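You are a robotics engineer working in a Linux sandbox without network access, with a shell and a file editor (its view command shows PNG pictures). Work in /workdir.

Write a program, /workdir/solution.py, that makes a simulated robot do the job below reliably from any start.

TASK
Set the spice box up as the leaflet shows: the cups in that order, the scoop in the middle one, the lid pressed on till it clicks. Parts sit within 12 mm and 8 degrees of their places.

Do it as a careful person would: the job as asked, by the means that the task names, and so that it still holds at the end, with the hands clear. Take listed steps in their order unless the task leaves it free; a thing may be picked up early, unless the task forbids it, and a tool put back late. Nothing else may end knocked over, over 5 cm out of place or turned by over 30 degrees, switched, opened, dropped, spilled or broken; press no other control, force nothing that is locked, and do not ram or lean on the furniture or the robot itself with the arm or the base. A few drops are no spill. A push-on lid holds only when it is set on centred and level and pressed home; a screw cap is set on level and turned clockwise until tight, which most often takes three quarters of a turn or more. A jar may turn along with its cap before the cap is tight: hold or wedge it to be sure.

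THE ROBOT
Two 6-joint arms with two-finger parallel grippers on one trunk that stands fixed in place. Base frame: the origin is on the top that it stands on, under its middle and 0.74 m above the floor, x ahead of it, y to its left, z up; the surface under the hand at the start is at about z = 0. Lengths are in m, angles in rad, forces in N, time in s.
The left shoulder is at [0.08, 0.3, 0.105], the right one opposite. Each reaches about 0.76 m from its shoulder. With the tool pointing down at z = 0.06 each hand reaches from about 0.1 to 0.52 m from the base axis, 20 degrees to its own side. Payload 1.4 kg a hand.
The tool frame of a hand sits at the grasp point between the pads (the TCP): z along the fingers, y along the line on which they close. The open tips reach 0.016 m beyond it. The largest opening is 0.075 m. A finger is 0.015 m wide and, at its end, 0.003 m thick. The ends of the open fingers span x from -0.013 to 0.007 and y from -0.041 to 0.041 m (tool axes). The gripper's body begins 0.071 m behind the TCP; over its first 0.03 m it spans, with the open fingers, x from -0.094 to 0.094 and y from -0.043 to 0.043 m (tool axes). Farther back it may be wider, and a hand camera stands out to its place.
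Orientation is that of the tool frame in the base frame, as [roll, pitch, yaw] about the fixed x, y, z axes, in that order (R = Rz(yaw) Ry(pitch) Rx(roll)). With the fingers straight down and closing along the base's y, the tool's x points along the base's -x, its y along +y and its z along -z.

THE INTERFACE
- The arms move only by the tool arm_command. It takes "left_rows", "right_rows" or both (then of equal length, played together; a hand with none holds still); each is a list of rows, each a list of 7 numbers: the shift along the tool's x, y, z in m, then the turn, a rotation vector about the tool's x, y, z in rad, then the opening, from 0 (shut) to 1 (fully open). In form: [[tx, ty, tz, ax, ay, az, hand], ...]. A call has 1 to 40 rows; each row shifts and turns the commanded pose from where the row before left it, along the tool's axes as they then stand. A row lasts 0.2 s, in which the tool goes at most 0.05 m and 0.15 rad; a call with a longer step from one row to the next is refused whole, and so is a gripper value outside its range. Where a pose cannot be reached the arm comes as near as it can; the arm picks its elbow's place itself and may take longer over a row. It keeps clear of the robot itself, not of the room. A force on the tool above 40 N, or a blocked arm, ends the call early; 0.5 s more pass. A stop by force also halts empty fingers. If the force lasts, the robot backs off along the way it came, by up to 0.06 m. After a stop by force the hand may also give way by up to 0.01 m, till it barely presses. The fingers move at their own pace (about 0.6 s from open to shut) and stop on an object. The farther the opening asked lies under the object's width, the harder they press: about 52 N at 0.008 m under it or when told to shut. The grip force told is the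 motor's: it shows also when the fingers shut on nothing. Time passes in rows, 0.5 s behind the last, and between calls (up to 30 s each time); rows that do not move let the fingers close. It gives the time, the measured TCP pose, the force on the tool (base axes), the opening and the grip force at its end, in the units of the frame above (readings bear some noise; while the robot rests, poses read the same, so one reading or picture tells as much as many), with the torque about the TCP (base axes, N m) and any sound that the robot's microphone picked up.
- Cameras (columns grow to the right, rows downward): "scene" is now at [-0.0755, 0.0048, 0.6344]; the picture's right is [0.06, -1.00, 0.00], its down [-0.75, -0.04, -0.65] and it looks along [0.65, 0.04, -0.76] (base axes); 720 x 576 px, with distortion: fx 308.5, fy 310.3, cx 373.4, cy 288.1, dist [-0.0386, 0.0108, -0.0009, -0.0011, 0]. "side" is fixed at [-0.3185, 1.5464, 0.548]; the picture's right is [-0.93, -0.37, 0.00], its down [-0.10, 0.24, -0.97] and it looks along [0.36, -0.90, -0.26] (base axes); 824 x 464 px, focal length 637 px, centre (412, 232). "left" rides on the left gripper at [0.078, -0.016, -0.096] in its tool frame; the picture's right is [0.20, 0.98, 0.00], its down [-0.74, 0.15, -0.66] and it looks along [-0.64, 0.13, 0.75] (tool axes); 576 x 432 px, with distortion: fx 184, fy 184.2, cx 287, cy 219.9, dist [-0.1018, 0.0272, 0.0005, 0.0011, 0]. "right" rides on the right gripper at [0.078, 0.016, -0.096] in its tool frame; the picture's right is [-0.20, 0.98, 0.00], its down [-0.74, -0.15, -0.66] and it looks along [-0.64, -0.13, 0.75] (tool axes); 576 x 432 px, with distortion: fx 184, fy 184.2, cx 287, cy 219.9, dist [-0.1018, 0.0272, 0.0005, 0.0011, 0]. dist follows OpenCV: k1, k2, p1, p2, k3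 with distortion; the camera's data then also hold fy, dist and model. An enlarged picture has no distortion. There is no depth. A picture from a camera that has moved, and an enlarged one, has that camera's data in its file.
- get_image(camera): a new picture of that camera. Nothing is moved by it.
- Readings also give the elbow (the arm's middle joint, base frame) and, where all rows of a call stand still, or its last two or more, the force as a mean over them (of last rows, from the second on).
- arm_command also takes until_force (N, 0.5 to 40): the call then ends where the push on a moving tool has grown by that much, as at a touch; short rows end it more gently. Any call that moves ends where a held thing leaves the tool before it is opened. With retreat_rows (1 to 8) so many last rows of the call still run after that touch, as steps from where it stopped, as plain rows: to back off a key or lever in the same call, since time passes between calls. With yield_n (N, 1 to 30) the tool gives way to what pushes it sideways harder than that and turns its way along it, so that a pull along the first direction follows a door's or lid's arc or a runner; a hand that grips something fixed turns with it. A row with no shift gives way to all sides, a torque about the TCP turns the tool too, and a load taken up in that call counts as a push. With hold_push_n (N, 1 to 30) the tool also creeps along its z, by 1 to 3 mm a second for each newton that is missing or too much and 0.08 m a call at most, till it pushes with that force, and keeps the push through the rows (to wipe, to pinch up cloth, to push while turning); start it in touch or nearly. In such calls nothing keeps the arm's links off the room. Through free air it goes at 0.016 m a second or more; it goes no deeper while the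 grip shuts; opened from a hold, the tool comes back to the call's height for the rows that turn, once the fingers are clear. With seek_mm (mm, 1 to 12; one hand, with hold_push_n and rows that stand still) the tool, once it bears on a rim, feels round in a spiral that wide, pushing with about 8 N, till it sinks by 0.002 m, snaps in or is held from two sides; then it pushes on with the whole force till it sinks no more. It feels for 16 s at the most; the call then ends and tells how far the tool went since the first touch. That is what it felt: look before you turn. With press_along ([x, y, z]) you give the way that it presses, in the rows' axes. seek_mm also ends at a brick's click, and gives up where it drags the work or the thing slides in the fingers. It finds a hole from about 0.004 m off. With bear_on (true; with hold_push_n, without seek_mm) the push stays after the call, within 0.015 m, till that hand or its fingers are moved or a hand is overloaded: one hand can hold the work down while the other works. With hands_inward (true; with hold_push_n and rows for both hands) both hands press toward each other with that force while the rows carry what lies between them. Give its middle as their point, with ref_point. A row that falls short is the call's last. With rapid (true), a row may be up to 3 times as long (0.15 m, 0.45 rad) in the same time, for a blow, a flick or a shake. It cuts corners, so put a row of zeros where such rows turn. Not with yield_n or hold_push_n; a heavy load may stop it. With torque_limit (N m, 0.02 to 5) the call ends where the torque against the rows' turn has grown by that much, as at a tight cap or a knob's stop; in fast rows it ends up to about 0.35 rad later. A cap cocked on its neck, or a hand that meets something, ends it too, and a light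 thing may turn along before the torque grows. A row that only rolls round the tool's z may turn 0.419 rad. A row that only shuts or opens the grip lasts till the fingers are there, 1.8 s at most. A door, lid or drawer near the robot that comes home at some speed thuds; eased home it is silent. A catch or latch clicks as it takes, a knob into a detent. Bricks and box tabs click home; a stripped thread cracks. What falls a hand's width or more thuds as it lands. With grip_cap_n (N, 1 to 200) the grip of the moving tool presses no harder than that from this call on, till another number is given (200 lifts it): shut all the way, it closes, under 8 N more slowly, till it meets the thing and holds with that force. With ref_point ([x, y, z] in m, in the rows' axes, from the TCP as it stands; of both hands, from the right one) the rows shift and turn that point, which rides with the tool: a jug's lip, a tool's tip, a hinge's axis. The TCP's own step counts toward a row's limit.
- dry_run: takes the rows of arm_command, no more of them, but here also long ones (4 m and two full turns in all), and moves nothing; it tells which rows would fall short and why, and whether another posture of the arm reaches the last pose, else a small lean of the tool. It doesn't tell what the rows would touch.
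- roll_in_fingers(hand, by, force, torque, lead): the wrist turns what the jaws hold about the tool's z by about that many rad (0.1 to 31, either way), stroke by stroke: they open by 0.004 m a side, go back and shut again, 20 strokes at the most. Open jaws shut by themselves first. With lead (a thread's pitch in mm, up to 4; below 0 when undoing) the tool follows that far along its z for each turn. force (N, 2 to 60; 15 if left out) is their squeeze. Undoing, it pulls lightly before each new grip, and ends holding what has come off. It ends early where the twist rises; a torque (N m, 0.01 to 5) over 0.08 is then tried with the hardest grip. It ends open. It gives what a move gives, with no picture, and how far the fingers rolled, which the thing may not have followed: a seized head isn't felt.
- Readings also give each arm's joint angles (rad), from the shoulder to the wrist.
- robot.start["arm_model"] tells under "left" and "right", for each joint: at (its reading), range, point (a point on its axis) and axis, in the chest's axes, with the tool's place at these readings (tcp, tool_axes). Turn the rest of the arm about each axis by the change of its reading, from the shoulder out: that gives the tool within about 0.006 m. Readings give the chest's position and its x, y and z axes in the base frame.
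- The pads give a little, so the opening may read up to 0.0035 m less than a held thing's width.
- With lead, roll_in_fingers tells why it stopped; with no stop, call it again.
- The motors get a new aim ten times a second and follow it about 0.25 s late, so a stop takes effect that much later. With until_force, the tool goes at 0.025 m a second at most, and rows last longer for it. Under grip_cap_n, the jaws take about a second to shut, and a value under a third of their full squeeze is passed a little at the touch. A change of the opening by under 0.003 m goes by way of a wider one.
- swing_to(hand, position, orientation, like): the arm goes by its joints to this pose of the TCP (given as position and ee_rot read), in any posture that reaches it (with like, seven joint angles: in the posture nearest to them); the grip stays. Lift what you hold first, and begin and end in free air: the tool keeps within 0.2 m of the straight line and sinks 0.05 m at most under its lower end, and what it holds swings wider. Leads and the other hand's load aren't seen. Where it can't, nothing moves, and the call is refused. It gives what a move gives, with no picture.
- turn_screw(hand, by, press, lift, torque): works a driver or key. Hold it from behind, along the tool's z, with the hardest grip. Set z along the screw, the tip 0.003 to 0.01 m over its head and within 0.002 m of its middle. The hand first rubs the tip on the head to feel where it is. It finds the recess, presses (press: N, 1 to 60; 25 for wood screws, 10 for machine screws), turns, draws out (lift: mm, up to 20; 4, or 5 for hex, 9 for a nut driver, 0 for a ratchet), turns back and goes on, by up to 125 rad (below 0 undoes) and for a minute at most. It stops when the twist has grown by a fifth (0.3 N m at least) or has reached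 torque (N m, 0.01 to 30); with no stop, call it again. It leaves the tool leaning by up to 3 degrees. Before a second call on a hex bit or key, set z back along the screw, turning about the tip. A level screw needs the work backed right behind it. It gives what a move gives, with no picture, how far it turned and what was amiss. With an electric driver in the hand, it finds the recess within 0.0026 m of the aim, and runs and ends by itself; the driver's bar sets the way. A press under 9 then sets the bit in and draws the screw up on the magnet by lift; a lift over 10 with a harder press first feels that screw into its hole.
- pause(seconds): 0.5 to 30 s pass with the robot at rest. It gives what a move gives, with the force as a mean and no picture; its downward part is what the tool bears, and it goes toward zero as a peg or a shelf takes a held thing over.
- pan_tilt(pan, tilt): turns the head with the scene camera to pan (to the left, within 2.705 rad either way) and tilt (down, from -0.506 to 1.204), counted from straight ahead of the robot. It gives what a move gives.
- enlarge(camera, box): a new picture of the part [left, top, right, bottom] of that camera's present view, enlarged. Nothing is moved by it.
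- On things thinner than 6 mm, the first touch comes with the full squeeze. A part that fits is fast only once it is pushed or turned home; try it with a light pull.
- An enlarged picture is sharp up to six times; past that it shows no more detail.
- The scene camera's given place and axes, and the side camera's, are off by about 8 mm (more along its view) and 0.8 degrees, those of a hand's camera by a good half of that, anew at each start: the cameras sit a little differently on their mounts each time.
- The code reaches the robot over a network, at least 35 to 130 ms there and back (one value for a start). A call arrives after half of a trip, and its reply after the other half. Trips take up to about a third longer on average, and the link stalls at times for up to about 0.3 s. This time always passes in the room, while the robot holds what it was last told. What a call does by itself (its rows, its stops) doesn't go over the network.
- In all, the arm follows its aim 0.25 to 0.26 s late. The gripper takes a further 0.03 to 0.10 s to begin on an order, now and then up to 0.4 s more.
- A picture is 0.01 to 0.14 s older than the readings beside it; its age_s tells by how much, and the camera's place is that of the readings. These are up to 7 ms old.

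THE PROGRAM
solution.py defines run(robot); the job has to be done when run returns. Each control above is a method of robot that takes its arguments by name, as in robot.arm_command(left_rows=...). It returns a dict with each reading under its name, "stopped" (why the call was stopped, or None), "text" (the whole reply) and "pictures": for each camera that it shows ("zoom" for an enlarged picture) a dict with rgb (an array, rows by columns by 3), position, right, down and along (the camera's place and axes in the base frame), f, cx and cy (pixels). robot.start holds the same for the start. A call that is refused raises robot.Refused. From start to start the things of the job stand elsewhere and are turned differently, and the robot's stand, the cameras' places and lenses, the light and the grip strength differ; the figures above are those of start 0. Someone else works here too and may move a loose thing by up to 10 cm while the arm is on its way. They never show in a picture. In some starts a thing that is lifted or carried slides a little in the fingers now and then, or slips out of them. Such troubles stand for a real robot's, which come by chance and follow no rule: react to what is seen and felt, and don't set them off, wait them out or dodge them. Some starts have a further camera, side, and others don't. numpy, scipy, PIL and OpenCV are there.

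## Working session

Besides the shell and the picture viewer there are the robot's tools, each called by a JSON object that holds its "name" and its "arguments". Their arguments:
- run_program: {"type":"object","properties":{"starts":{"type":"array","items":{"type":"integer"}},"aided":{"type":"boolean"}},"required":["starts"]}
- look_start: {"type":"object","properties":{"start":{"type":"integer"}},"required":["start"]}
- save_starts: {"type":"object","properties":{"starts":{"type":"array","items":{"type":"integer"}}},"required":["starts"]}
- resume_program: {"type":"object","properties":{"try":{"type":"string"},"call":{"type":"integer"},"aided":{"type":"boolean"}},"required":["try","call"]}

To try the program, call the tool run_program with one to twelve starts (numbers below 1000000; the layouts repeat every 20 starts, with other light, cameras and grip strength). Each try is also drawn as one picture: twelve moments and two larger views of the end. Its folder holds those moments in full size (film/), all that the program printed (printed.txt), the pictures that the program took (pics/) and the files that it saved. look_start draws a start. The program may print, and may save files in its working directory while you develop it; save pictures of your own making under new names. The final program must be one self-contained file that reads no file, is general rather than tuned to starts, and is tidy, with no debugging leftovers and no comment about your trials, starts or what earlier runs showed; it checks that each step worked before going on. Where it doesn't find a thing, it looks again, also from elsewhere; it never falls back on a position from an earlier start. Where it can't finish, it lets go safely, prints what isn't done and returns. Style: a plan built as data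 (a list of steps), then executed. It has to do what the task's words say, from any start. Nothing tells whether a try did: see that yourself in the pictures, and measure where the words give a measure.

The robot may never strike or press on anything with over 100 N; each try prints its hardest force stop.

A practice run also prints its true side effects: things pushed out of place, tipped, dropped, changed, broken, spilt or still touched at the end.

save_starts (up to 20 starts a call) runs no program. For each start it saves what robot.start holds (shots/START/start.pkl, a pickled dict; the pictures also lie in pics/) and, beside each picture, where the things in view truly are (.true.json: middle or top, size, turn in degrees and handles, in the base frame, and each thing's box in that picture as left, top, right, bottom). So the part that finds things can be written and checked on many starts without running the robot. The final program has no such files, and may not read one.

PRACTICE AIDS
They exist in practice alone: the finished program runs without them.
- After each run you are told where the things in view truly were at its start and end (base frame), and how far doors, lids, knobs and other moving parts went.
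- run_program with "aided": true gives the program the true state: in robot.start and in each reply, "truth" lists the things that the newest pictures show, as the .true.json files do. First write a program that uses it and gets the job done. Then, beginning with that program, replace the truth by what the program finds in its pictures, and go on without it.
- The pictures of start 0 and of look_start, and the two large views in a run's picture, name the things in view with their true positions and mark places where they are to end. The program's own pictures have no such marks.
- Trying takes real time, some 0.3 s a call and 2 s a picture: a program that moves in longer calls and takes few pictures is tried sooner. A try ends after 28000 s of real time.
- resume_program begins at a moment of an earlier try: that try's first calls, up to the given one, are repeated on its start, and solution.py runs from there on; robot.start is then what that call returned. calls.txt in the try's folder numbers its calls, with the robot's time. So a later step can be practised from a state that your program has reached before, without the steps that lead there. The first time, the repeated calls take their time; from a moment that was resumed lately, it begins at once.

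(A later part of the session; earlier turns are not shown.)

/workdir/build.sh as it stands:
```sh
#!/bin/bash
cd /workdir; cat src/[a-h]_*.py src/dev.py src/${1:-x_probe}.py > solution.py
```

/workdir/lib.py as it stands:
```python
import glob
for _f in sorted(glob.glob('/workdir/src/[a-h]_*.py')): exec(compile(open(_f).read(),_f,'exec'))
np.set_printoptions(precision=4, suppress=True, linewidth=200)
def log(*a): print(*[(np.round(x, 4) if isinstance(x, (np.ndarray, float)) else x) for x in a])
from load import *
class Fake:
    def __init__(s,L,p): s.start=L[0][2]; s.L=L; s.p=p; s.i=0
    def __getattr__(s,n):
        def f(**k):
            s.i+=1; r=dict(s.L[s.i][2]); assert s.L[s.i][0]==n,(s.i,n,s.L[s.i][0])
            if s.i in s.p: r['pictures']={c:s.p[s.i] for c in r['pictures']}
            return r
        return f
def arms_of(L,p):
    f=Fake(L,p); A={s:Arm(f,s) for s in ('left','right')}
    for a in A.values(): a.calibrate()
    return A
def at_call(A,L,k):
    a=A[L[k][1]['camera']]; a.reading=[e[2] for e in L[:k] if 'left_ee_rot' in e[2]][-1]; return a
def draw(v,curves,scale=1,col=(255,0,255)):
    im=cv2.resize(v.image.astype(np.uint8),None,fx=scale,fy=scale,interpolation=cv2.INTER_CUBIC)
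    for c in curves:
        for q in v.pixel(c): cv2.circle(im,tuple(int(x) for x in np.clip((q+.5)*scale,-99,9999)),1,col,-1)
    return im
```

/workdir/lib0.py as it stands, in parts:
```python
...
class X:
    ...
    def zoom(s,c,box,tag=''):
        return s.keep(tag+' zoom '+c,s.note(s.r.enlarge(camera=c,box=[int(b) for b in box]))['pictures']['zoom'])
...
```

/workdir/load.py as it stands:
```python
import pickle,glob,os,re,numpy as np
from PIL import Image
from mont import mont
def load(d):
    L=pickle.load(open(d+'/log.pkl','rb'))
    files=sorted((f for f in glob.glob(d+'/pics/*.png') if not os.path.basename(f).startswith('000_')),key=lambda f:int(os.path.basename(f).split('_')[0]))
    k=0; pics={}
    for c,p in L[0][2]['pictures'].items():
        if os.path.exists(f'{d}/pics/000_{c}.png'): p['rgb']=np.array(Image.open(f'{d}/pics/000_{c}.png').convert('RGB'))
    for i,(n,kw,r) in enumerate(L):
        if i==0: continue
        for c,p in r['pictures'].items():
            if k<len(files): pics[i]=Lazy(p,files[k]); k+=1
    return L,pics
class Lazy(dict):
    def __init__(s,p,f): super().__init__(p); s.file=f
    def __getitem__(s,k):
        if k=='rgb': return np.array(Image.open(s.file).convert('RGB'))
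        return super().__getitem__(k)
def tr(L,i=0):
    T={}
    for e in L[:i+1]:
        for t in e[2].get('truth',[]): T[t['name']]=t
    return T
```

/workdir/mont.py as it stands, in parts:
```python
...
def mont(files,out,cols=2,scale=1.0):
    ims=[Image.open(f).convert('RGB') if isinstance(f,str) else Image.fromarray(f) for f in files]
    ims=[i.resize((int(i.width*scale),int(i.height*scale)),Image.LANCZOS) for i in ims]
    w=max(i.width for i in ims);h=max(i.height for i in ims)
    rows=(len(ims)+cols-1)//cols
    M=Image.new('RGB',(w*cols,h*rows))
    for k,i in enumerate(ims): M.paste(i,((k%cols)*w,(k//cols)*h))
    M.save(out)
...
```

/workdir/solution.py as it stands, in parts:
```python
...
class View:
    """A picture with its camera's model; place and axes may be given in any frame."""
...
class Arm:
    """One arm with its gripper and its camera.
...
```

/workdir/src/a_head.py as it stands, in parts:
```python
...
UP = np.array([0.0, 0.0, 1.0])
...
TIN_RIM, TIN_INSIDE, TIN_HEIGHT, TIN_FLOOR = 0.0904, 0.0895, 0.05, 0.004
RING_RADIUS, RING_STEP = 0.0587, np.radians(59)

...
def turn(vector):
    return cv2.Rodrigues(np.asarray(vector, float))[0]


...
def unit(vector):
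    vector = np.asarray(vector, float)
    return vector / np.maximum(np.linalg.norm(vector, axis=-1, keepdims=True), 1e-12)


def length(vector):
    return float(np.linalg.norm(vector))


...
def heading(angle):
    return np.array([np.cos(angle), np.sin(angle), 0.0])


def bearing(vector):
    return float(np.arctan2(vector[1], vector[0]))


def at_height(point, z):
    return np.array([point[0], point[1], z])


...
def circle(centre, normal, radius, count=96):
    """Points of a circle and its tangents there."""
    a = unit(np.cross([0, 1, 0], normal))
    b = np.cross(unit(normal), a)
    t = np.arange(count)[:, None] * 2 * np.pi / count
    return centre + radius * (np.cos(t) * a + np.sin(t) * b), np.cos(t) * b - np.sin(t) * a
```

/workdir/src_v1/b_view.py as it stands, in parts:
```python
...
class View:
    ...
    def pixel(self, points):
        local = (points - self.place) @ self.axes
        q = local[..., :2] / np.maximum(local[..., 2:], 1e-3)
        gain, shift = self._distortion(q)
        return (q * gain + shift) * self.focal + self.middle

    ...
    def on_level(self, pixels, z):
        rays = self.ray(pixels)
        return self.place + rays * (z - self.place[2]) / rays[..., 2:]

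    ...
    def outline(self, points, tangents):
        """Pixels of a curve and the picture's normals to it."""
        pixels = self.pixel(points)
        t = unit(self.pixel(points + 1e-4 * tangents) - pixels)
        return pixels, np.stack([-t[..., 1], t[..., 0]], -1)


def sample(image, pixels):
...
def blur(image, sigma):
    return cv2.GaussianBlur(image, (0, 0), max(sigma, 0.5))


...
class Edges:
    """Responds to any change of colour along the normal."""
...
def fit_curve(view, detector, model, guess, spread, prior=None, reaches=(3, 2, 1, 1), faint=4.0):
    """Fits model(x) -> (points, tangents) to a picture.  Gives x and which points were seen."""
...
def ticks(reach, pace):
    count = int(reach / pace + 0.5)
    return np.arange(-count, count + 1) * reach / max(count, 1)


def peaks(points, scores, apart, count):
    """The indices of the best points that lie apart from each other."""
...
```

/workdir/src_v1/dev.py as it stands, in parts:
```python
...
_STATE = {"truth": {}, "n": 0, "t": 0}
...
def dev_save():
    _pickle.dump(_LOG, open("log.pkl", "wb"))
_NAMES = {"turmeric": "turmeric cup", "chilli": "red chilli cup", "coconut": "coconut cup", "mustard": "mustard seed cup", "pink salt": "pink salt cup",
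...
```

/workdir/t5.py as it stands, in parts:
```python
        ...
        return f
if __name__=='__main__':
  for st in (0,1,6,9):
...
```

View /workdir/pics/scoops.png

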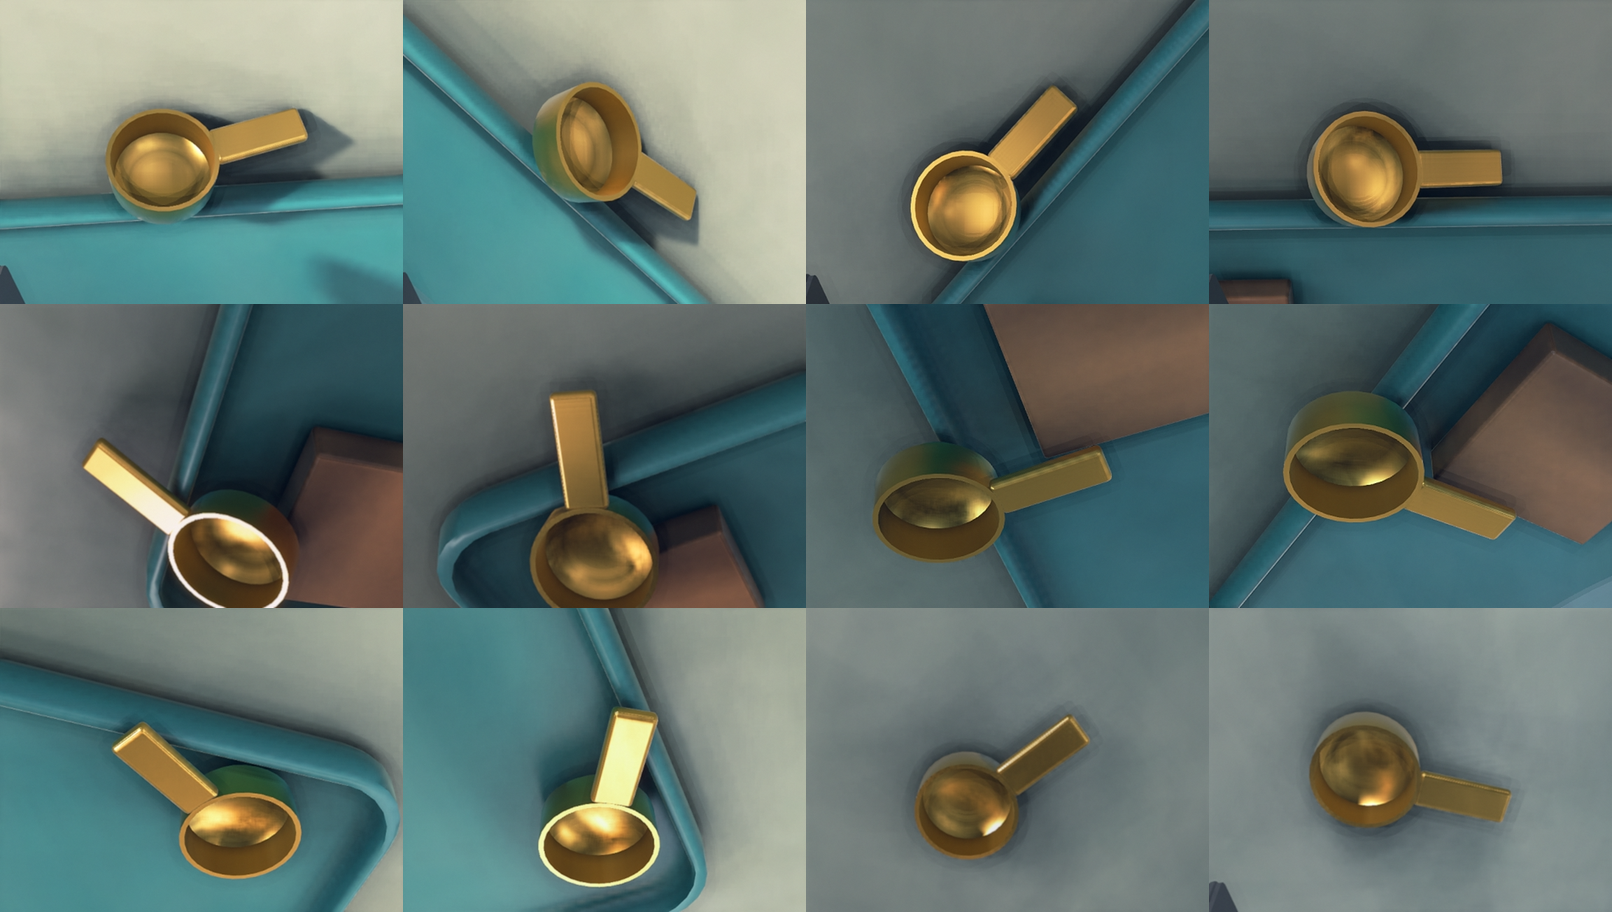

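```bash
cd /workdir && python - <<'E'
from lib import *
ims=[]
for s in (0,18,7):
    L,p=load(f'runs/013_start{s}'); k=sorted(p)
    ims+= [p[k[-3]]['rgb'],p[k[-2]]['rgb'],p[k[-1]]['rgb']]
mont(ims,'pics/lids.png',3,0.9)
E
```

```text
(no output)
```

View /workdir/pics/lids.png

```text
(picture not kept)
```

```bash
cd /workdir
ls src runs | head -50; python - <<'E'
from lib import *
L,p=load('runs/013_start0')
print(p[21].keys()); print({k:v for k,v in dict(p[12]).items() if k!='rgb'})
print(tr(L,22)['spice tin lid'])
E
```

```text
runs:
002_start5
003_start5
004_start5
005_start5
006_start5
007_start0
007_start1
007_start10
007_start2
007_start3
007_start4
007_start6
007_start7
007_start8
007_start9
008_start2
009_start0
009_start1
009_start6
009_start9
010_start0
010_start6
010_start7
011_start0
011_start6
011_start7
012_start6
012_start9
013_start0
013_start10
013_start18
013_start3
013_start5
013_start7

src:
a_head.py
b_view.py
c_arm.py
d_plan.py
dev.py
f_work.py
x_collect.py
x_look.py
x_probe.py
x_runup.py
dict_keys(['position', 'right', 'down', 'along', 'f', 'cx', 'cy', 'age_s', 'rgb'])
{'position': array([ 0.1465, -0.2735,  0.1633]), 'right': array([0.0752, 0.997 , 0.0167]), 'down': array([ 0.7935, -0.07  ,  0.6045]), 'along': array([ 0.6039, -0.0321, -0.7964]), 'f': 1066.8, 'cx': 315.5, 'cy': 448.8, 'age_s': 0.036}
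{'name': 'spice tin lid', 'centre': [0.378, -0.29, 0.023], 'size': [0.193, 0.193, 0.037], 'yaw': -89.0, 'tilt': 0, 'foot_top_z': [0.004, 0.041]}
```

```bash
cd /workdir && cat >> src/dev.py <<'E'
_POSES = {}
_enlarge = Arm.enlarge
def _spy_enlarge(self, box):
    picture = _enlarge(self, box)
    _POSES[_STATE["n"]] = (self.pose, self.eye)
    return picture
Arm.enlarge = _spy_enlarge
E
sed -i 's|    _pickle.dump(_LOG, open("log.pkl", "wb"))|    _pickle.dump(_LOG, open("log.pkl", "wb")); _pickle.dump(_POSES, open("poses.pkl", "wb"))|' src/dev.py
cat >> lib.py <<'E'
def hand_view(d,k,tool=False,_c={}):
    if d not in _c: _c[d]=load(d)[1],pickle.load(open(d+'/poses.pkl','rb'))
    p,P=_c[d]; (place,axes),eye=P[k]
    return View(p[k],*eye) if tool else View(p[k],place+axes@eye[0],axes@eye[1])
E
./build.sh x_look; cat > replay.py <<'E'
import sys,os,shutil
from lib import Fake,load
d=os.path.abspath(sys.argv[1]); L,p=load(d); src=open(sys.argv[2] if len(sys.argv)>2 else d+'/solution.py').read()
w='/tmp/replay_'+os.path.basename(d); os.makedirs(w,exist_ok=True); os.chdir(w)
g={}; exec(compile(src,'solution','exec'),g); f=Fake(L,p); f.Refused=Exception; g['run'](f)
shutil.copy('poses.pkl',d)
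E
sed -i 's/def __getattr__(s,n):/def __getattr__(s,n):/' lib.py
echo 0 18 10 7 5 3 | xargs -n1 -P2 sh -c 'python replay.py runs/013_start$0 /workdir/solution.py 2>&1 | tail -3'; ls runs/013_start3
```

```text
calls.txt
film
film.png
log.pkl
log.txt
pics
poses.pkl
printed.txt
solution.py
```

```bash
cd /workdir && cat > src/b_view_solids.py <<'E'

# A rigid thing as measured: the middle of its top, its axes, and the share of its edges that showed.
Solid = namedtuple("Solid", "centre axes seen", defaults=(np.eye(3), 0.0))


def hoop(radius, z, count=40):
    """An upright circle, with tangents that run anticlockwise."""
    return circle(z * UP, UP, radius, count)


def stroke(a, b, count):
    return np.linspace(a, b, count + 2)[1:-1], np.tile(unit(np.subtract(b, a)), (count, 1))


def flanks(eye, radius, top, bottom, count):
    """The two straight edges of an upright cylinder."""
    spread = np.arccos(min(radius / max(length(eye[:2]), 1e-6), 1.0))
    return [stroke(*(radius * heading(bearing(eye) + side * spread) + z * UP for z in (top, bottom)[::side]), count)
            for side in (-1, 1)]


def passing(eye, points, z):
    """Where the lines of sight to the points pass a height."""
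    return points + (eye - points) * (z - points[:, 2:]) / (eye[2] - points[:, 2:])


def radial(points):
    return np.linalg.norm(points[..., :2], axis=-1)


def only(curve, keep):
    return curve[0][keep], curve[1][keep]


def joined(curves):
    return tuple(np.vstack(part) for part in zip(*curves))


def scoop_edges(eye):
    """The edges of the scoop that show from a point.  Its x runs along the handle, its z out of the bowl."""
    def in_sight(points):
        x, y, _ = passing(eye, points, 0.0).T
        return (x < 0) | (x > HANDLE_END) | (np.abs(y) > HANDLE_HALF + 0.0005)
    outer, floor, foot = hoop(BOWL, 0.0), hoop(BOWL - BOWL_WALL, BOWL_WALL - SCOOP_HEIGHT), hoop(BOWL, -SCOOP_HEIGHT)
    curves = [hoop(BOWL - BOWL_WALL, 0.0), only(outer, in_sight(outer[0]))]
    if eye[2] > 0:
        curves.append(only(floor, radial(passing(eye, floor[0], 0.0)) < BOWL - 2 * BOWL_WALL))
        curves.append(only(foot, (((eye - foot[0]) * foot[0])[:, :2].sum(1) > 0) & in_sight(foot[0])
                           & (radial(passing(eye, foot[0], 0.0)) > BOWL + BOWL_WALL)))
    corners = np.array([[BOWL, -1, 0], [HANDLE_END, -1, 0], [HANDLE_END, 1, 0], [BOWL, 1, 0]]) * [1, HANDLE_HALF, 1]
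    for a, b, count in zip(corners, corners[1:], (16, 8, 16)):
        under = HANDLE_THICK * (np.cross(b - a, UP) @ (eye - a) > 0) * UP
        curves.append(stroke(a - under, b - under, count))
    return joined(curves)


def knob_edges(eye):
    """The outline of the lid's knob from a point; its top is at the origin."""
    top, upper = hoop(KNOB - KNOB_BEVEL, 0.0), hoop(KNOB, -KNOB_BEVEL)
    lower, neck = hoop(KNOB, -KNOB_HEAD), hoop(KNOB_NECK, -KNOB_HEIGHT)
    facing = [((eye - points) * points)[:, :2].sum(1) > 0 for points, _ in (upper, lower)]
    over = radial(passing(eye, top[0], -KNOB_BEVEL))
    curves = [only(top, (over > KNOB) & ~facing[0]), only(upper, (over < KNOB) & ~facing[0]),
              only(lower, facing[1] & (radial(passing(eye, lower[0], -KNOB_HEIGHT)) > KNOB_NECK + 0.001)),
              only(neck, facing[1] & (radial(passing(eye, neck[0], -KNOB_HEAD)) > KNOB + 0.0005))]
    return joined(curves + flanks(eye, KNOB, -KNOB_BEVEL, -KNOB_HEAD, 5))


def fit_solid(view, detector, edges, guess, spread, reaches):
    """Fits the edges of a rigid thing to a picture; spread is how far it may lie from the guess (m and rad)."""
    def moved(x):
        return Solid(guess.centre + guess.axes @ x[:3], guess.axes @ turn(x[3:]))

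    def model(x):
        centre, axes, _ = moved(x)
        return centre + points @ axes.T, tangents @ axes.T

    x = np.zeros(6)
    for stage in (reaches, (1, 1)):
        points, tangents = edges(moved(x).axes.T @ (view.place - moved(x).centre))
        x, seen = fit_curve(view, detector, model, x, spread, np.zeros(6), stage)
    return moved(x)._replace(seen=seen.mean())


def goldness(image):
    gold = (image[..., :2].min(-1) - image[..., 2]) / (image.max(-1) + 12)
    return np.clip((gold - np.median(gold) - 0.1) / 0.12, 0, 1)


def find_scoop(view, guess, search, slants=np.radians([-60, -40, -20, 0, 20, 40, 60])):
    """Looks for the scoop, lying any way up to steeply, within search (m) of a point."""
    scale = view.scale(guess)
    gold = blur(goldness(view.image), 0.0007 * scale)
    inside = np.vstack([hoop(0.009, 0.0, 10)[0], hoop(0.004, 0.0, 4)[0],
                        stroke([BOWL, 0, 0], [HANDLE_END, 0, 0], 8)[0]])
    outside = np.vstack([only(hoop(BOWL + 0.003, 0.0, 14), hoop(1, 0, 14)[0][:, 0] < 0.7)[0], [[HANDLE_END + 0.003, 0, 0]]]
                        + [stroke([0.016, y, 0], [HANDLE_END, y, 0], 4)[0] for y in (-0.0075, 0.0075)])
    cells = guess + np.array([[x, y, 0] for x in ticks(search, 0.002) for y in ticks(search, 0.002)])
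    bowls = sample(blur(gold, 0.005 * scale), view.pixel(cells))
    cells = cells[bowls >= 0.75 * bowls.max()]
    cells = cells[::len(cells) // 150 + 1]
    attitudes = Rotation.from_euler("ZYX", list(itertools.product(ticks(np.pi, 0.17)[1:], slants[1:-1], slants))).as_matrix()
    points = np.einsum("aij,pj->api", attitudes, np.vstack([inside, outside]))
    values = np.array([sample(gold, view.pixel(cell + points)) for cell in cells])
    scores = values[..., :len(inside)].mean(-1) - values[..., len(inside):].mean(-1)
    scores += 0.05 * attitudes[:, 2, 2] - (attitudes[:, :, 2] @ unit(view.place - guess) < 0.2)
    seeds = np.hstack([cells[scores.argmax(0)], 0.012 * attitudes[:, :, 2], 0.012 * attitudes[:, :, 0]])
    detector = Edges(view.image, max(0.0007 * scale, 1.8))
    fits = [fit_solid(view, detector, scoop_edges, Solid(seeds[i, :3], attitudes[i]), [0.01] * 3 + [0.3] * 3, (5, 4, 3, 2, 1))
            for i in peaks(seeds, scores.max(0), 0.005, 12)]
    return max(fits, key=lambda fit: fit.seen)
E
python - <<'E'
s=open('/workdir/src/a_head.py').read()
s=s.replace("RING_RADIUS, RING_STEP =","""BOWL, BOWL_WALL, SCOOP_HEIGHT = 0.0115, 0.0012, 0.012
HANDLE_END, HANDLE_HALF, HANDLE_THICK = 0.0325, 0.004, 0.002
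KNOB, KNOB_BEVEL, KNOB_HEAD, KNOB_NECK, KNOB_HEIGHT = 0.014, 0.0015, 0.014, 0.01, 0.022
RING_RADIUS, RING_STEP =""")
open('/workdir/src/a_head.py','w').write(s)
E
cat > t9.py <<'E'
from lib import *
import time,sys
ims=[]
for s in (0,18,10,7,5,3):
    d=f'runs/013_start{s}'; L,p=load(d); T=tr(L,22)['spice scoop']; print(s,T['centre'],T['yaw'],T['tilt'])
    for k in (10,12,16):
        v=hand_view(d,k); t0=time.time()
        f=find_scoop(v,at_height(T['centre'],0.014),0.035 if k==10 else 0.025)
        mid=f.centre+f.axes@[0.0105,0,-0.006]
        print('  ',k,'%.2f'%f.seen,((mid-T['centre'])*1000).round(1),'yaw %.1f tilt %.1f'%(np.degrees(bearing(f.axes[:,0])),np.degrees(np.arccos(f.axes[2,2]))),'%.1fs'%(time.time()-t0))
        if k!=16:
            pts=scoop_edges(f.axes.T@(v.place-f.centre))[0]
            ims.append(draw(v,[f.centre+pts@f.axes.T]))
mont(ims,'pics/scoops.png',4,0.7)
E
python t9.py
```

```text
0 [0.221, -0.277, 0.008] 94.0 57
   10 0.72 [  1.1  -1.2 -17.7] yaw 94.0 tilt 47.3 0.5s
   12 0.57 [  2.   -1.2 -11.3] yaw 95.0 tilt 47.8 0.4s
   16 0.49 [-1.4  1.8 -3.4] yaw 96.8 tilt 54.2 0.4s
18 [0.192, -0.401, 0.007] 83.0 41
   10 0.84 [-4.6 -2.7 -3.6] yaw 85.1 tilt 12.5 0.5s
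   12 0.63 [-6.1 -0.3  3.6] yaw 82.1 tilt 26.4 0.4s
   16 0.70 [-3.3 -2.   6.6] yaw 83.4 tilt 41.0 0.4s
10 [0.251, -0.606, 0.011] 165.0 26
   10 0.65 [ 0.1 -9.3 -3.8] yaw 170.8 tilt 29.2 0.4s
   12 0.38 [  1.1 -11.   -3.1] yaw 165.8 tilt 25.1 0.5s
   16 0.50 [ 9.8 -7.9 -9.4] yaw 166.9 tilt 19.2 0.6s
7 [0.29, -0.321, 0.018] 93.0 0
   10 0.66 [ 5.2 -7.5 -9.7] yaw 90.5 tilt 9.4 0.8s
   12 0.49 [ 14.5 -11.  -17. ] yaw 86.0 tilt 10.4 0.5s
   16 0.47 [-0.9 -2.8 -1.6] yaw 98.8 tilt 1.6 0.7s
5 [0.251, -0.204, 0.01] -126.0 0
   10 0.71 [  6.6   1.  -10.2] yaw -122.9 tilt 8.7 0.4s
   12 0.55 [ 11.5   3.4 -11.6] yaw -122.4 tilt 10.0 0.6s
   16 0.48 [  6.9  18.1 -19.9] yaw -127.9 tilt 11.3 0.6s
3 [0.164, -0.219, 0.006] 155.0 0
   10 0.85 [ 5.1 -1.4 -7.4] yaw 149.6 tilt 26.6 0.4s
   12 0.55 [ 2.8 -1.7 -4.9] yaw 153.9 tilt 8.0 0.4s
   16 0.47 [ 1.5  1.4 -0.2] yaw 155.9 tilt 36.9 0.4s
```

View /workdir/pics/scoops.png

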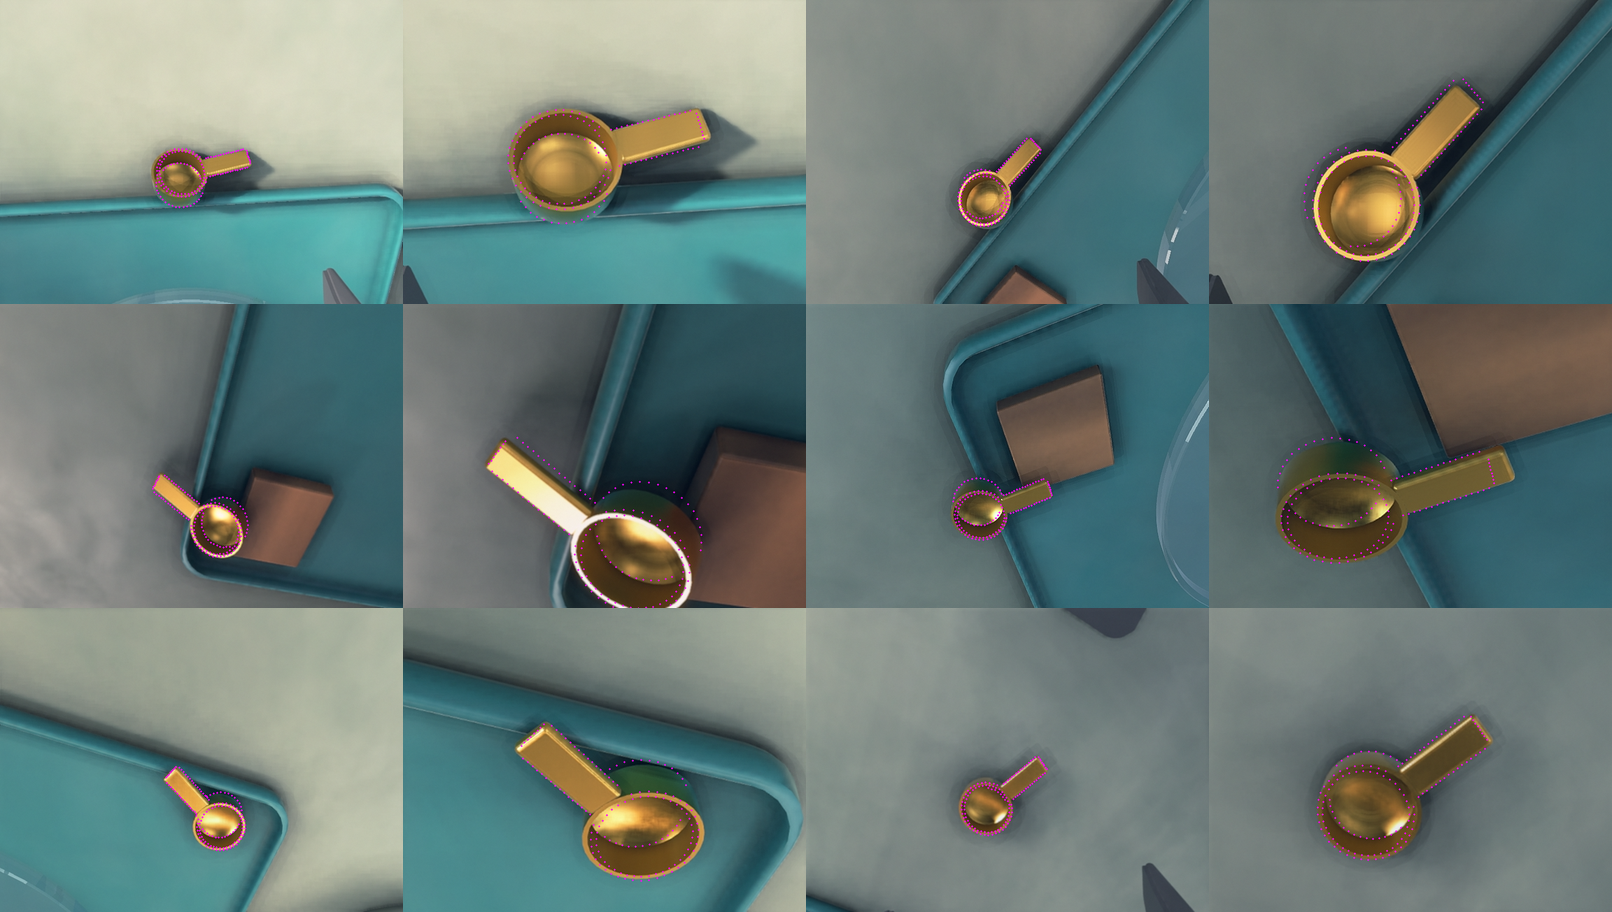

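```bash
cd /workdir && cat > t10.py <<'E'
from lib import *
import lib
from scipy.optimize import minimize
names=['BOWL','BOWL_WALL','HANDLE_END','HANDLE_HALF','HANDLE_THICK','FLOOR_D','HANDLE_Z','SCOOP_HEIGHT']
ims=[]
for s,k in ((5,16),(18,16),(7,16)):
    d=f'runs/013_start{s}'; L,p=load(d); T=tr(L,22)['spice scoop']; v=hand_view(d,k)
    f=find_scoop(v,at_height(T['centre'],0.014),0.025)
    ax=f.axes if s==18 else turn(np.radians(T['yaw'])*UP)
    c=f.centre if s==18 else v.on_level(v.pixel(f.centre),T['foot_top_z'][1])
    xs,ys=np.meshgrid(np.arange(-15,40,0.05),np.arange(15,-15,-0.05))
    P=c+np.stack([xs,ys,0*xs],-1)@ax.T*1e-3
    im=sample(v.image,v.pixel(P)).astype(np.uint8).copy()
    for x in range(0,1100,100): im[:,x]=im[:,x]//2+100
    for y in range(0,600,100): im[y]=im[y]//2+100
    ims.append(im)
mont(ims,'pics/scoops.png',1,0.8)
E
python t10.py
```

```text
(no output)
```

View /workdir/pics/scoops.png

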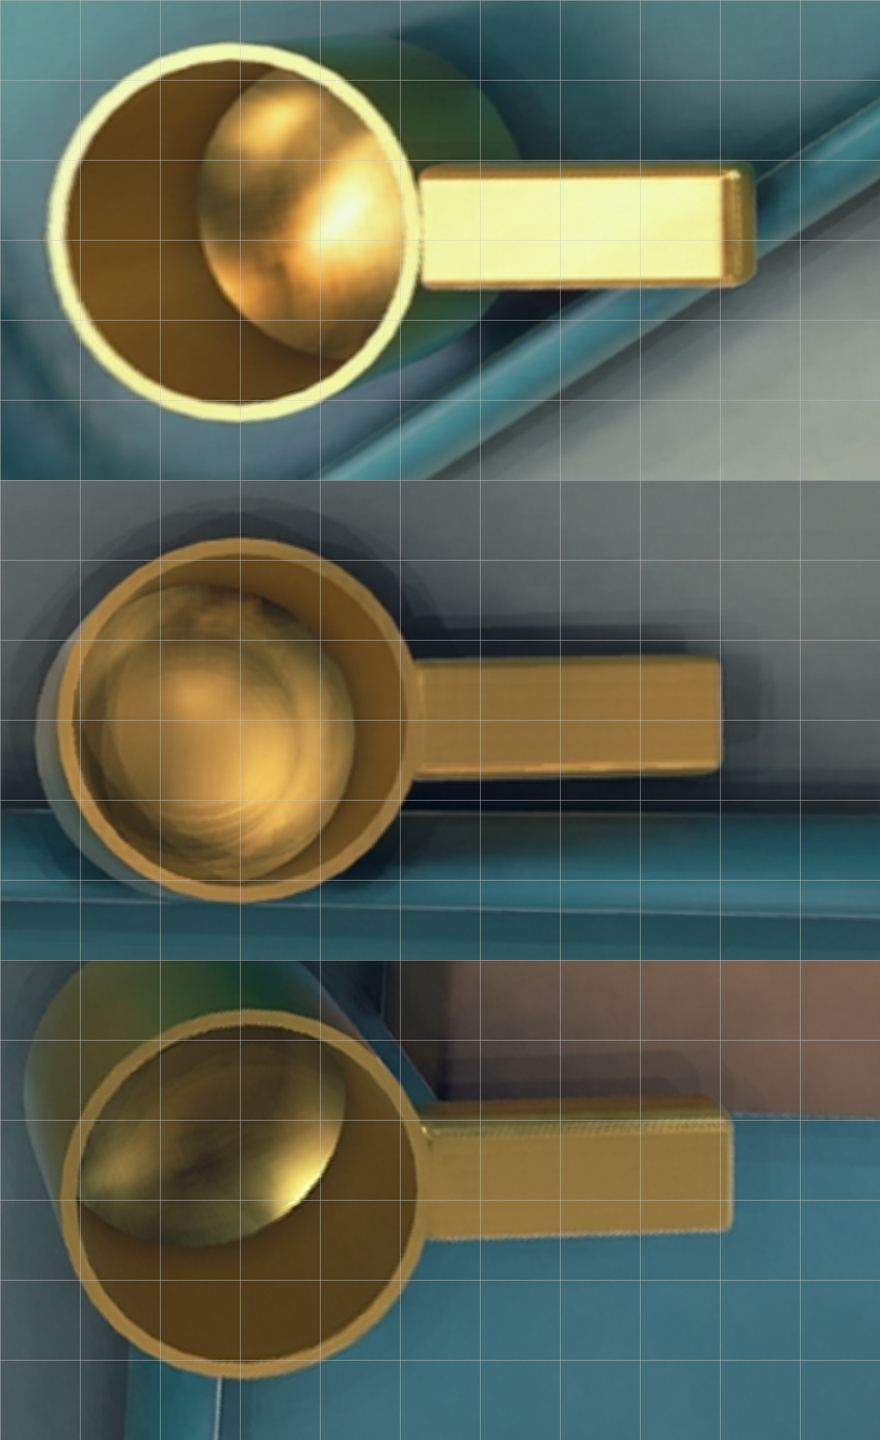

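```bash
cd /workdir && python - <<'E'
s=open('/workdir/src/a_head.py').read()
s=s.replace("BOWL, BOWL_WALL, SCOOP_HEIGHT = 0.0115, 0.0012, 0.012","BOWL, BOWL_WALL, BOWL_DEPTH, SCOOP_HEIGHT = 0.0115, 0.001, 0.010, 0.012").replace("0.0325, 0.004, 0.002","0.0305, 0.0036, 0.002")
open('/workdir/src/a_head.py','w').write(s)
s=open('/workdir/src/b_view_solids.py').read()
s=s.replace("hoop(BOWL - BOWL_WALL, BOWL_WALL - SCOOP_HEIGHT)","hoop(BOWL - BOWL_WALL, -BOWL_DEPTH)")
open('/workdir/src/b_view_solids.py','w').write(s)
E
cat > t10.py <<'E'
import lib
from lib import *
G=lib.__dict__
def tune(cases,edges,steps,rounds=3):
    def score(update=False):
        tot=0
        for c in cases:
            v,det,f=c
            g=fit_solid(v,det,edges,f,[0.01]*3+[0.3,0.3,0.3 if edges is scoop_edges else 1e-6],(2,1,1))
            P,T=edges(g.axes.T@(v.place-g.centre)); px,n=v.outline(g.centre+P@g.axes.T,T@g.axes.T)
            tot+=np.sqrt(np.clip(det(px,n),0,30)).mean()
            if update: c[2]=g
        return tot/len(cases)
    best=score(True)
    for r in range(rounds):
        for n,st in steps.items():
            for sg in (1,-1):
                while True:
                    G[n]+=sg*st/2**r; s=score()
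                    if s>best: best=score(True)
                    else: G[n]-=sg*st/2**r; break
        print(best,{n:round(G[n]*1000,2) for n in steps})
if __name__=='__main__':
    cases=[]
    for s in (0,18,10,7,5,3):
        d=f'runs/013_start{s}'; L,p=load(d); T=tr(L,22)['spice scoop']
        for k in (12,16):
            v=hand_view(d,k); f=find_scoop(v,at_height(T['centre'],0.014),0.025)
            print(s,k,'%.2f'%f.seen,((f.centre+f.axes@[0.0100,0,-0.006]-T['centre'])*1000).round(1),'yaw %.1f tilt %.1f'%(np.degrees(bearing(f.axes[:,0])),np.degrees(np.arccos(f.axes[2,2]))),T['yaw'],T['tilt'])
            if f.seen>0.6: cases.append([v,Edges(v.image,0.0005*v.scale(f.centre)),f])
    tune(cases,scoop_edges,dict(BOWL_DEPTH=6e-4,SCOOP_HEIGHT=6e-4,HANDLE_END=3e-4,HANDLE_HALF=2e-4,HANDLE_THICK=4e-4,BOWL_WALL=1e-4))
E
time python t10.py
```

```text
0 12 0.79 [-4.2  0.5  1.9] yaw 93.9 tilt 55.9 94.0 57
0 16 0.59 [  1.3   4.7 -11.6] yaw 97.1 tilt 50.3 94.0 57
18 12 0.84 [-3.5  0.   4.8] yaw 84.1 tilt 38.6 83.0 41
18 16 0.76 [-2.9 -2.6  5.3] yaw 84.4 tilt 40.9 83.0 41
10 12 0.41 [  2.5 -13.2  -4.6] yaw 169.0 tilt 26.7 165.0 26
10 16 0.53 [ 0.5 -4.9  3.3] yaw 166.7 tilt 29.4 165.0 26
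7 12 0.51 [  8.5  -8.4 -10.8] yaw 89.9 tilt 7.3 93.0 0
7 16 0.77 [-3.8 -5.1  1.8] yaw 94.1 tilt 1.8 93.0 0
5 12 0.53 [ 2.3  0.8 -2.5] yaw -121.1 tilt 2.6 -126.0 0
5 16 0.51 [ 2.9  8.  -9.2] yaw -128.6 tilt 8.5 -126.0 0
3 12 0.62 [ 3.8 -1.6 -6.1] yaw 153.2 tilt 6.5 155.0 0
3 16 0.52 [-0.3 -4.7  7.6] yaw 151.2 tilt 17.5 155.0 0
4.7082243 {'BOWL_DEPTH': 8.2, 'SCOOP_HEIGHT': 12.0, 'HANDLE_END': 30.5, 'HANDLE_HALF': 3.6, 'HANDLE_THICK': 2.0, 'BOWL_WALL': 1.0}
4.7432075 {'BOWL_DEPTH': 7.9, 'SCOOP_HEIGHT': 11.7, 'HANDLE_END': 30.5, 'HANDLE_HALF': 3.6, 'HANDLE_THICK': 1.8, 'BOWL_WALL': 1.0}
4.744605 {'BOWL_DEPTH': 7.9, 'SCOOP_HEIGHT': 11.55, 'HANDLE_END': 30.5, 'HANDLE_HALF': 3.6, 'HANDLE_THICK': 1.7, 'BOWL_WALL': 1.0}
real	0m12.704s
user	0m12.655s
sys	0m0.240s
```

```bash
cd /workdir && sed -i 's/0.0115, 0.001, 0.010, 0.012/0.0115, 0.001, 0.008, 0.012/' src/a_head.py && python - <<'E'
s=open('/workdir/src/b_view_solids.py').read()
a=s.index("    detector = Edges(view.image, max(0.0007")
s=s[:a]+'''    return track_scoop(view, [Solid(seeds[i, :3], attitudes[i]) for i in peaks(seeds, scores.max(0), 0.005, 12)])


def track_scoop(view, guesses):
    """The best fit of the scoop from the guesses, and then from poses around the best."""
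    detector = Edges(view.image, max(0.0006 * view.scale(guesses[0].centre), 1.8))

    def best_of(guesses, reaches):
        return max((fit_solid(view, detector, scoop_edges, guess, [0.01] * 3 + [0.3] * 3, reaches) for guess in guesses),
                   key=lambda fit: fit.seen)

    best = best_of(guesses, (5, 4, 3, 2, 1))
    for _ in range(4):
        sight = best.centre - view.place
        nudges = [np.zeros(3)] + [sign * 0.17 * axis for sign in (-1, 1) for axis in best.axes.T[:2]]
        better = best_of([Solid(best.centre + far * sight, turn(nudge) @ best.axes)
                          for far in (-0.08, 0, 0.08) for nudge in nudges], (2, 1.5, 1))
        if better.seen <= best.seen:
            break
        best = better
    return best
'''
open('/workdir/src/b_view_solids.py','w').write(s)
E
python t9.py
```

```text
0 [0.221, -0.277, 0.008] 94.0 57
   10 0.93 [-5.6 -0.6  3.4] yaw 93.8 tilt 55.4 0.7s
   12 0.85 [-4.3  1.   2. ] yaw 93.8 tilt 56.3 0.5s
   16 0.79 [-3.1 -0.8  2.5] yaw 94.1 tilt 56.4 0.6s
18 [0.192, -0.401, 0.007] 83.0 41
   10 0.81 [-6.6  0.8  5.3] yaw 86.3 tilt 15.0 0.5s
   12 0.85 [-3.4  0.9  5.5] yaw 84.3 tilt 41.0 0.8s
   16 0.83 [-2.9 -2.1  5.2] yaw 84.4 tilt 40.7 0.6s
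10 [0.251, -0.606, 0.011] 165.0 26
   10 0.70 [  2.7 -17.7 -14. ] yaw 163.8 tilt 26.1 0.7s
   12 0.49 [ 13.1 -10.9  13.3] yaw -50.5 tilt 25.0 1.0s
   16 0.62 [-3.7 -3.3  6.4] yaw 166.2 tilt 24.4 1.0s
7 [0.29, -0.321, 0.018] 93.0 0
   10 0.89 [-4.8 -3.8  4.2] yaw 93.6 tilt 1.5 1.2s
   12 0.68 [-5.8 -2.3  2.7] yaw 94.2 tilt 1.7 0.9s
   16 0.75 [-3.8 -4.6  1.7] yaw 94.1 tilt 1.7 1.1s
5 [0.251, -0.204, 0.01] -126.0 0
   10 0.74 [ 10.5   0.1 -13.4] yaw -113.6 tilt 37.7 0.6s
   12 0.81 [-2.8 -1.5  2.6] yaw -125.4 tilt 0.1 1.1s
   16 0.67 [-1.9 -5.   3.7] yaw -126.1 tilt 1.6 0.9s
3 [0.164, -0.219, 0.006] 155.0 0
   10 0.94 [-2.5 -4.1  7.2] yaw 153.6 tilt 0.3 0.9s
   12 0.73 [-3.5 -3.8  6.3] yaw 154.5 tilt 0.9 0.7s
   16 0.81 [-1.2 -4.1  5.6] yaw 154.7 tilt 0.9 0.7s
```

```bash
cd /workdir && python - <<'E'
s=open('/workdir/src/b_view_solids.py').read()
s=s.replace('''    return moved(x)._replace(seen=seen.mean())
''','''    response = detector(*view.outline(*model(x)))
    return moved(x)._replace(seen=(seen * np.sqrt(np.clip(response / 25, 0, 1))).mean())
''')
s=s.replace('''    best = best_of(guesses, (5, 4, 3, 2, 1))
''','''    best = best_of([guess._replace(centre=guess.centre + far * (guess.centre - view.place))
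                    for guess in guesses for far in (-0.07, 0.03)], (4, 3, 2, 1))
''').replace("for sign in (-1, 1) for axis in best.axes.T[:2]]","for sign in (-2.5, -1, 1, 2.5) for axis in best.axes.T[:2]]").replace("0.005, 12)","0.005, 20)")
open('/workdir/src/b_view_solids.py','w').write(s)
E
python t9.py
```

```text
0 [0.221, -0.277, 0.008] 94.0 57
   10 0.91 [-5.6 -0.6  3.5] yaw 93.8 tilt 55.5 1.3s
   12 0.84 [-4.3  1.   2. ] yaw 93.8 tilt 56.3 1.1s
   16 0.76 [-3.1 -0.8  2.5] yaw 94.1 tilt 56.4 1.0s
18 [0.192, -0.401, 0.007] 83.0 41
   10 0.88 [-4.1  0.7  7.4] yaw 83.7 tilt 41.0 1.0s
   12 0.80 [-6.3  0.   3.8] yaw 82.0 tilt 24.1 1.0s
   16 0.81 [-2.9 -2.1  5.2] yaw 84.4 tilt 40.8 0.9s
10 [0.251, -0.606, 0.011] 165.0 26
   10 0.70 [-4.9 -4.4 10.6] yaw 168.8 tilt 66.0 1.5s
   12 0.49 [ 11.1 -12.4  12.4] yaw -64.3 tilt 25.0 0.9s
   16 0.56 [-3.5 -3.3  6.3] yaw 166.2 tilt 24.4 1.1s
7 [0.29, -0.321, 0.018] 93.0 0
   10 0.87 [-4.8 -3.8  4.2] yaw 93.6 tilt 1.5 1.8s
   12 0.67 [-5.8 -2.3  2.7] yaw 94.2 tilt 1.7 1.3s
   16 0.72 [-3.9 -4.6  1.8] yaw 94.1 tilt 1.7 1.4s
5 [0.251, -0.204, 0.01] -126.0 0
   10 0.73 [  9.3   0.4 -11.4] yaw -110.7 tilt 39.8 0.9s
   12 0.80 [-2.8 -1.5  2.6] yaw -125.4 tilt 0.1 1.2s
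   16 0.82 [-1.3 -4.   3.1] yaw -125.2 tilt 0.8 0.9s
3 [0.164, -0.219, 0.006] 155.0 0
   10 0.91 [ 1.7 -2.6  3.8] yaw 146.3 tilt 36.9 1.0s
   12 0.61 [ 1.1 -0.9  4.3] yaw 142.3 tilt 47.4 0.8s
   16 0.70 [-1.2 -4.1  5.6] yaw 154.7 tilt 0.9 0.8s
```

```bash
cd /workdir && python - <<'E'
s=open('/workdir/src/b_view_solids.py').read()
a=s.index("    for _ in range(4):\n        sight = best.centre")
s=s[:a]+'''    for _ in range(4):
        sight = best.centre - view.place
        mirrored = (np.eye(3) - 2 * np.outer(unit(sight), unit(sight))) @ best.axes * [1, 1, -1]
        nudges = [np.zeros(3)] + [0.2 * sign * axis for sign in (-1, 1) for axis in np.eye(3)[:2]]
        better = best_of([Solid(best.centre + far * sight, axes @ turn(nudge))
                          for far in (-0.08, 0, 0.08) for nudge in nudges for axes in (best.axes, mirrored)], (2, 1.5, 1))
        if better.seen <= best.seen:
            break
        best = better
    return best
'''
open('/workdir/src/b_view_solids.py','w').write(s)
E
python t9.py
```

```text
0 [0.221, -0.277, 0.008] 94.0 57
   10 0.91 [-5.6 -0.6  3.5] yaw 93.8 tilt 55.5 1.2s
   12 0.84 [-4.3  1.   2. ] yaw 93.8 tilt 56.3 0.8s
   16 0.78 [-3.1 -0.8  2.5] yaw 94.1 tilt 56.4 1.0s
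18 [0.192, -0.401, 0.007] 83.0 41
   10 0.88 [-4.1  0.7  7.5] yaw 83.8 tilt 40.9 1.3s
   12 0.84 [-3.4  0.9  5.5] yaw 84.3 tilt 41.0 1.3s
   16 0.81 [-2.9 -2.1  5.2] yaw 84.4 tilt 40.7 1.3s
10 [0.251, -0.606, 0.011] 165.0 26
   10 0.84 [-2.8 -0.6  6.7] yaw 166.4 tilt 25.4 1.3s
   12 0.49 [ 11.1 -12.4  12.4] yaw -64.3 tilt 25.0 0.9s
   16 0.56 [-3.6 -3.3  6.3] yaw 166.2 tilt 24.4 1.2s
7 [0.29, -0.321, 0.018] 93.0 0
   10 0.86 [-4.6 -3.9  3.8] yaw 93.6 tilt 1.3 1.1s
   12 0.67 [-5.8 -2.3  2.7] yaw 94.2 tilt 1.7 1.6s
   16 0.72 [-3.8 -4.6  1.7] yaw 94.1 tilt 1.7 1.4s
5 [0.251, -0.204, 0.01] -126.0 0
   10 0.73 [  9.3   0.4 -11.4] yaw -110.7 tilt 39.8 0.8s
   12 0.76 [-2.5 -1.5  2.3] yaw -125.1 tilt 0.3 1.3s
   16 0.82 [-1.3 -4.   3.1] yaw -125.2 tilt 0.8 0.9s
3 [0.164, -0.219, 0.006] 155.0 0
   10 0.95 [-2.7 -4.2  7.5] yaw 154.4 tilt 1.6 1.1s
   12 0.66 [-3.5 -3.8  6.3] yaw 154.5 tilt 0.9 1.6s
   16 0.70 [-1.2 -4.1  5.6] yaw 154.7 tilt 0.9 0.9s
```

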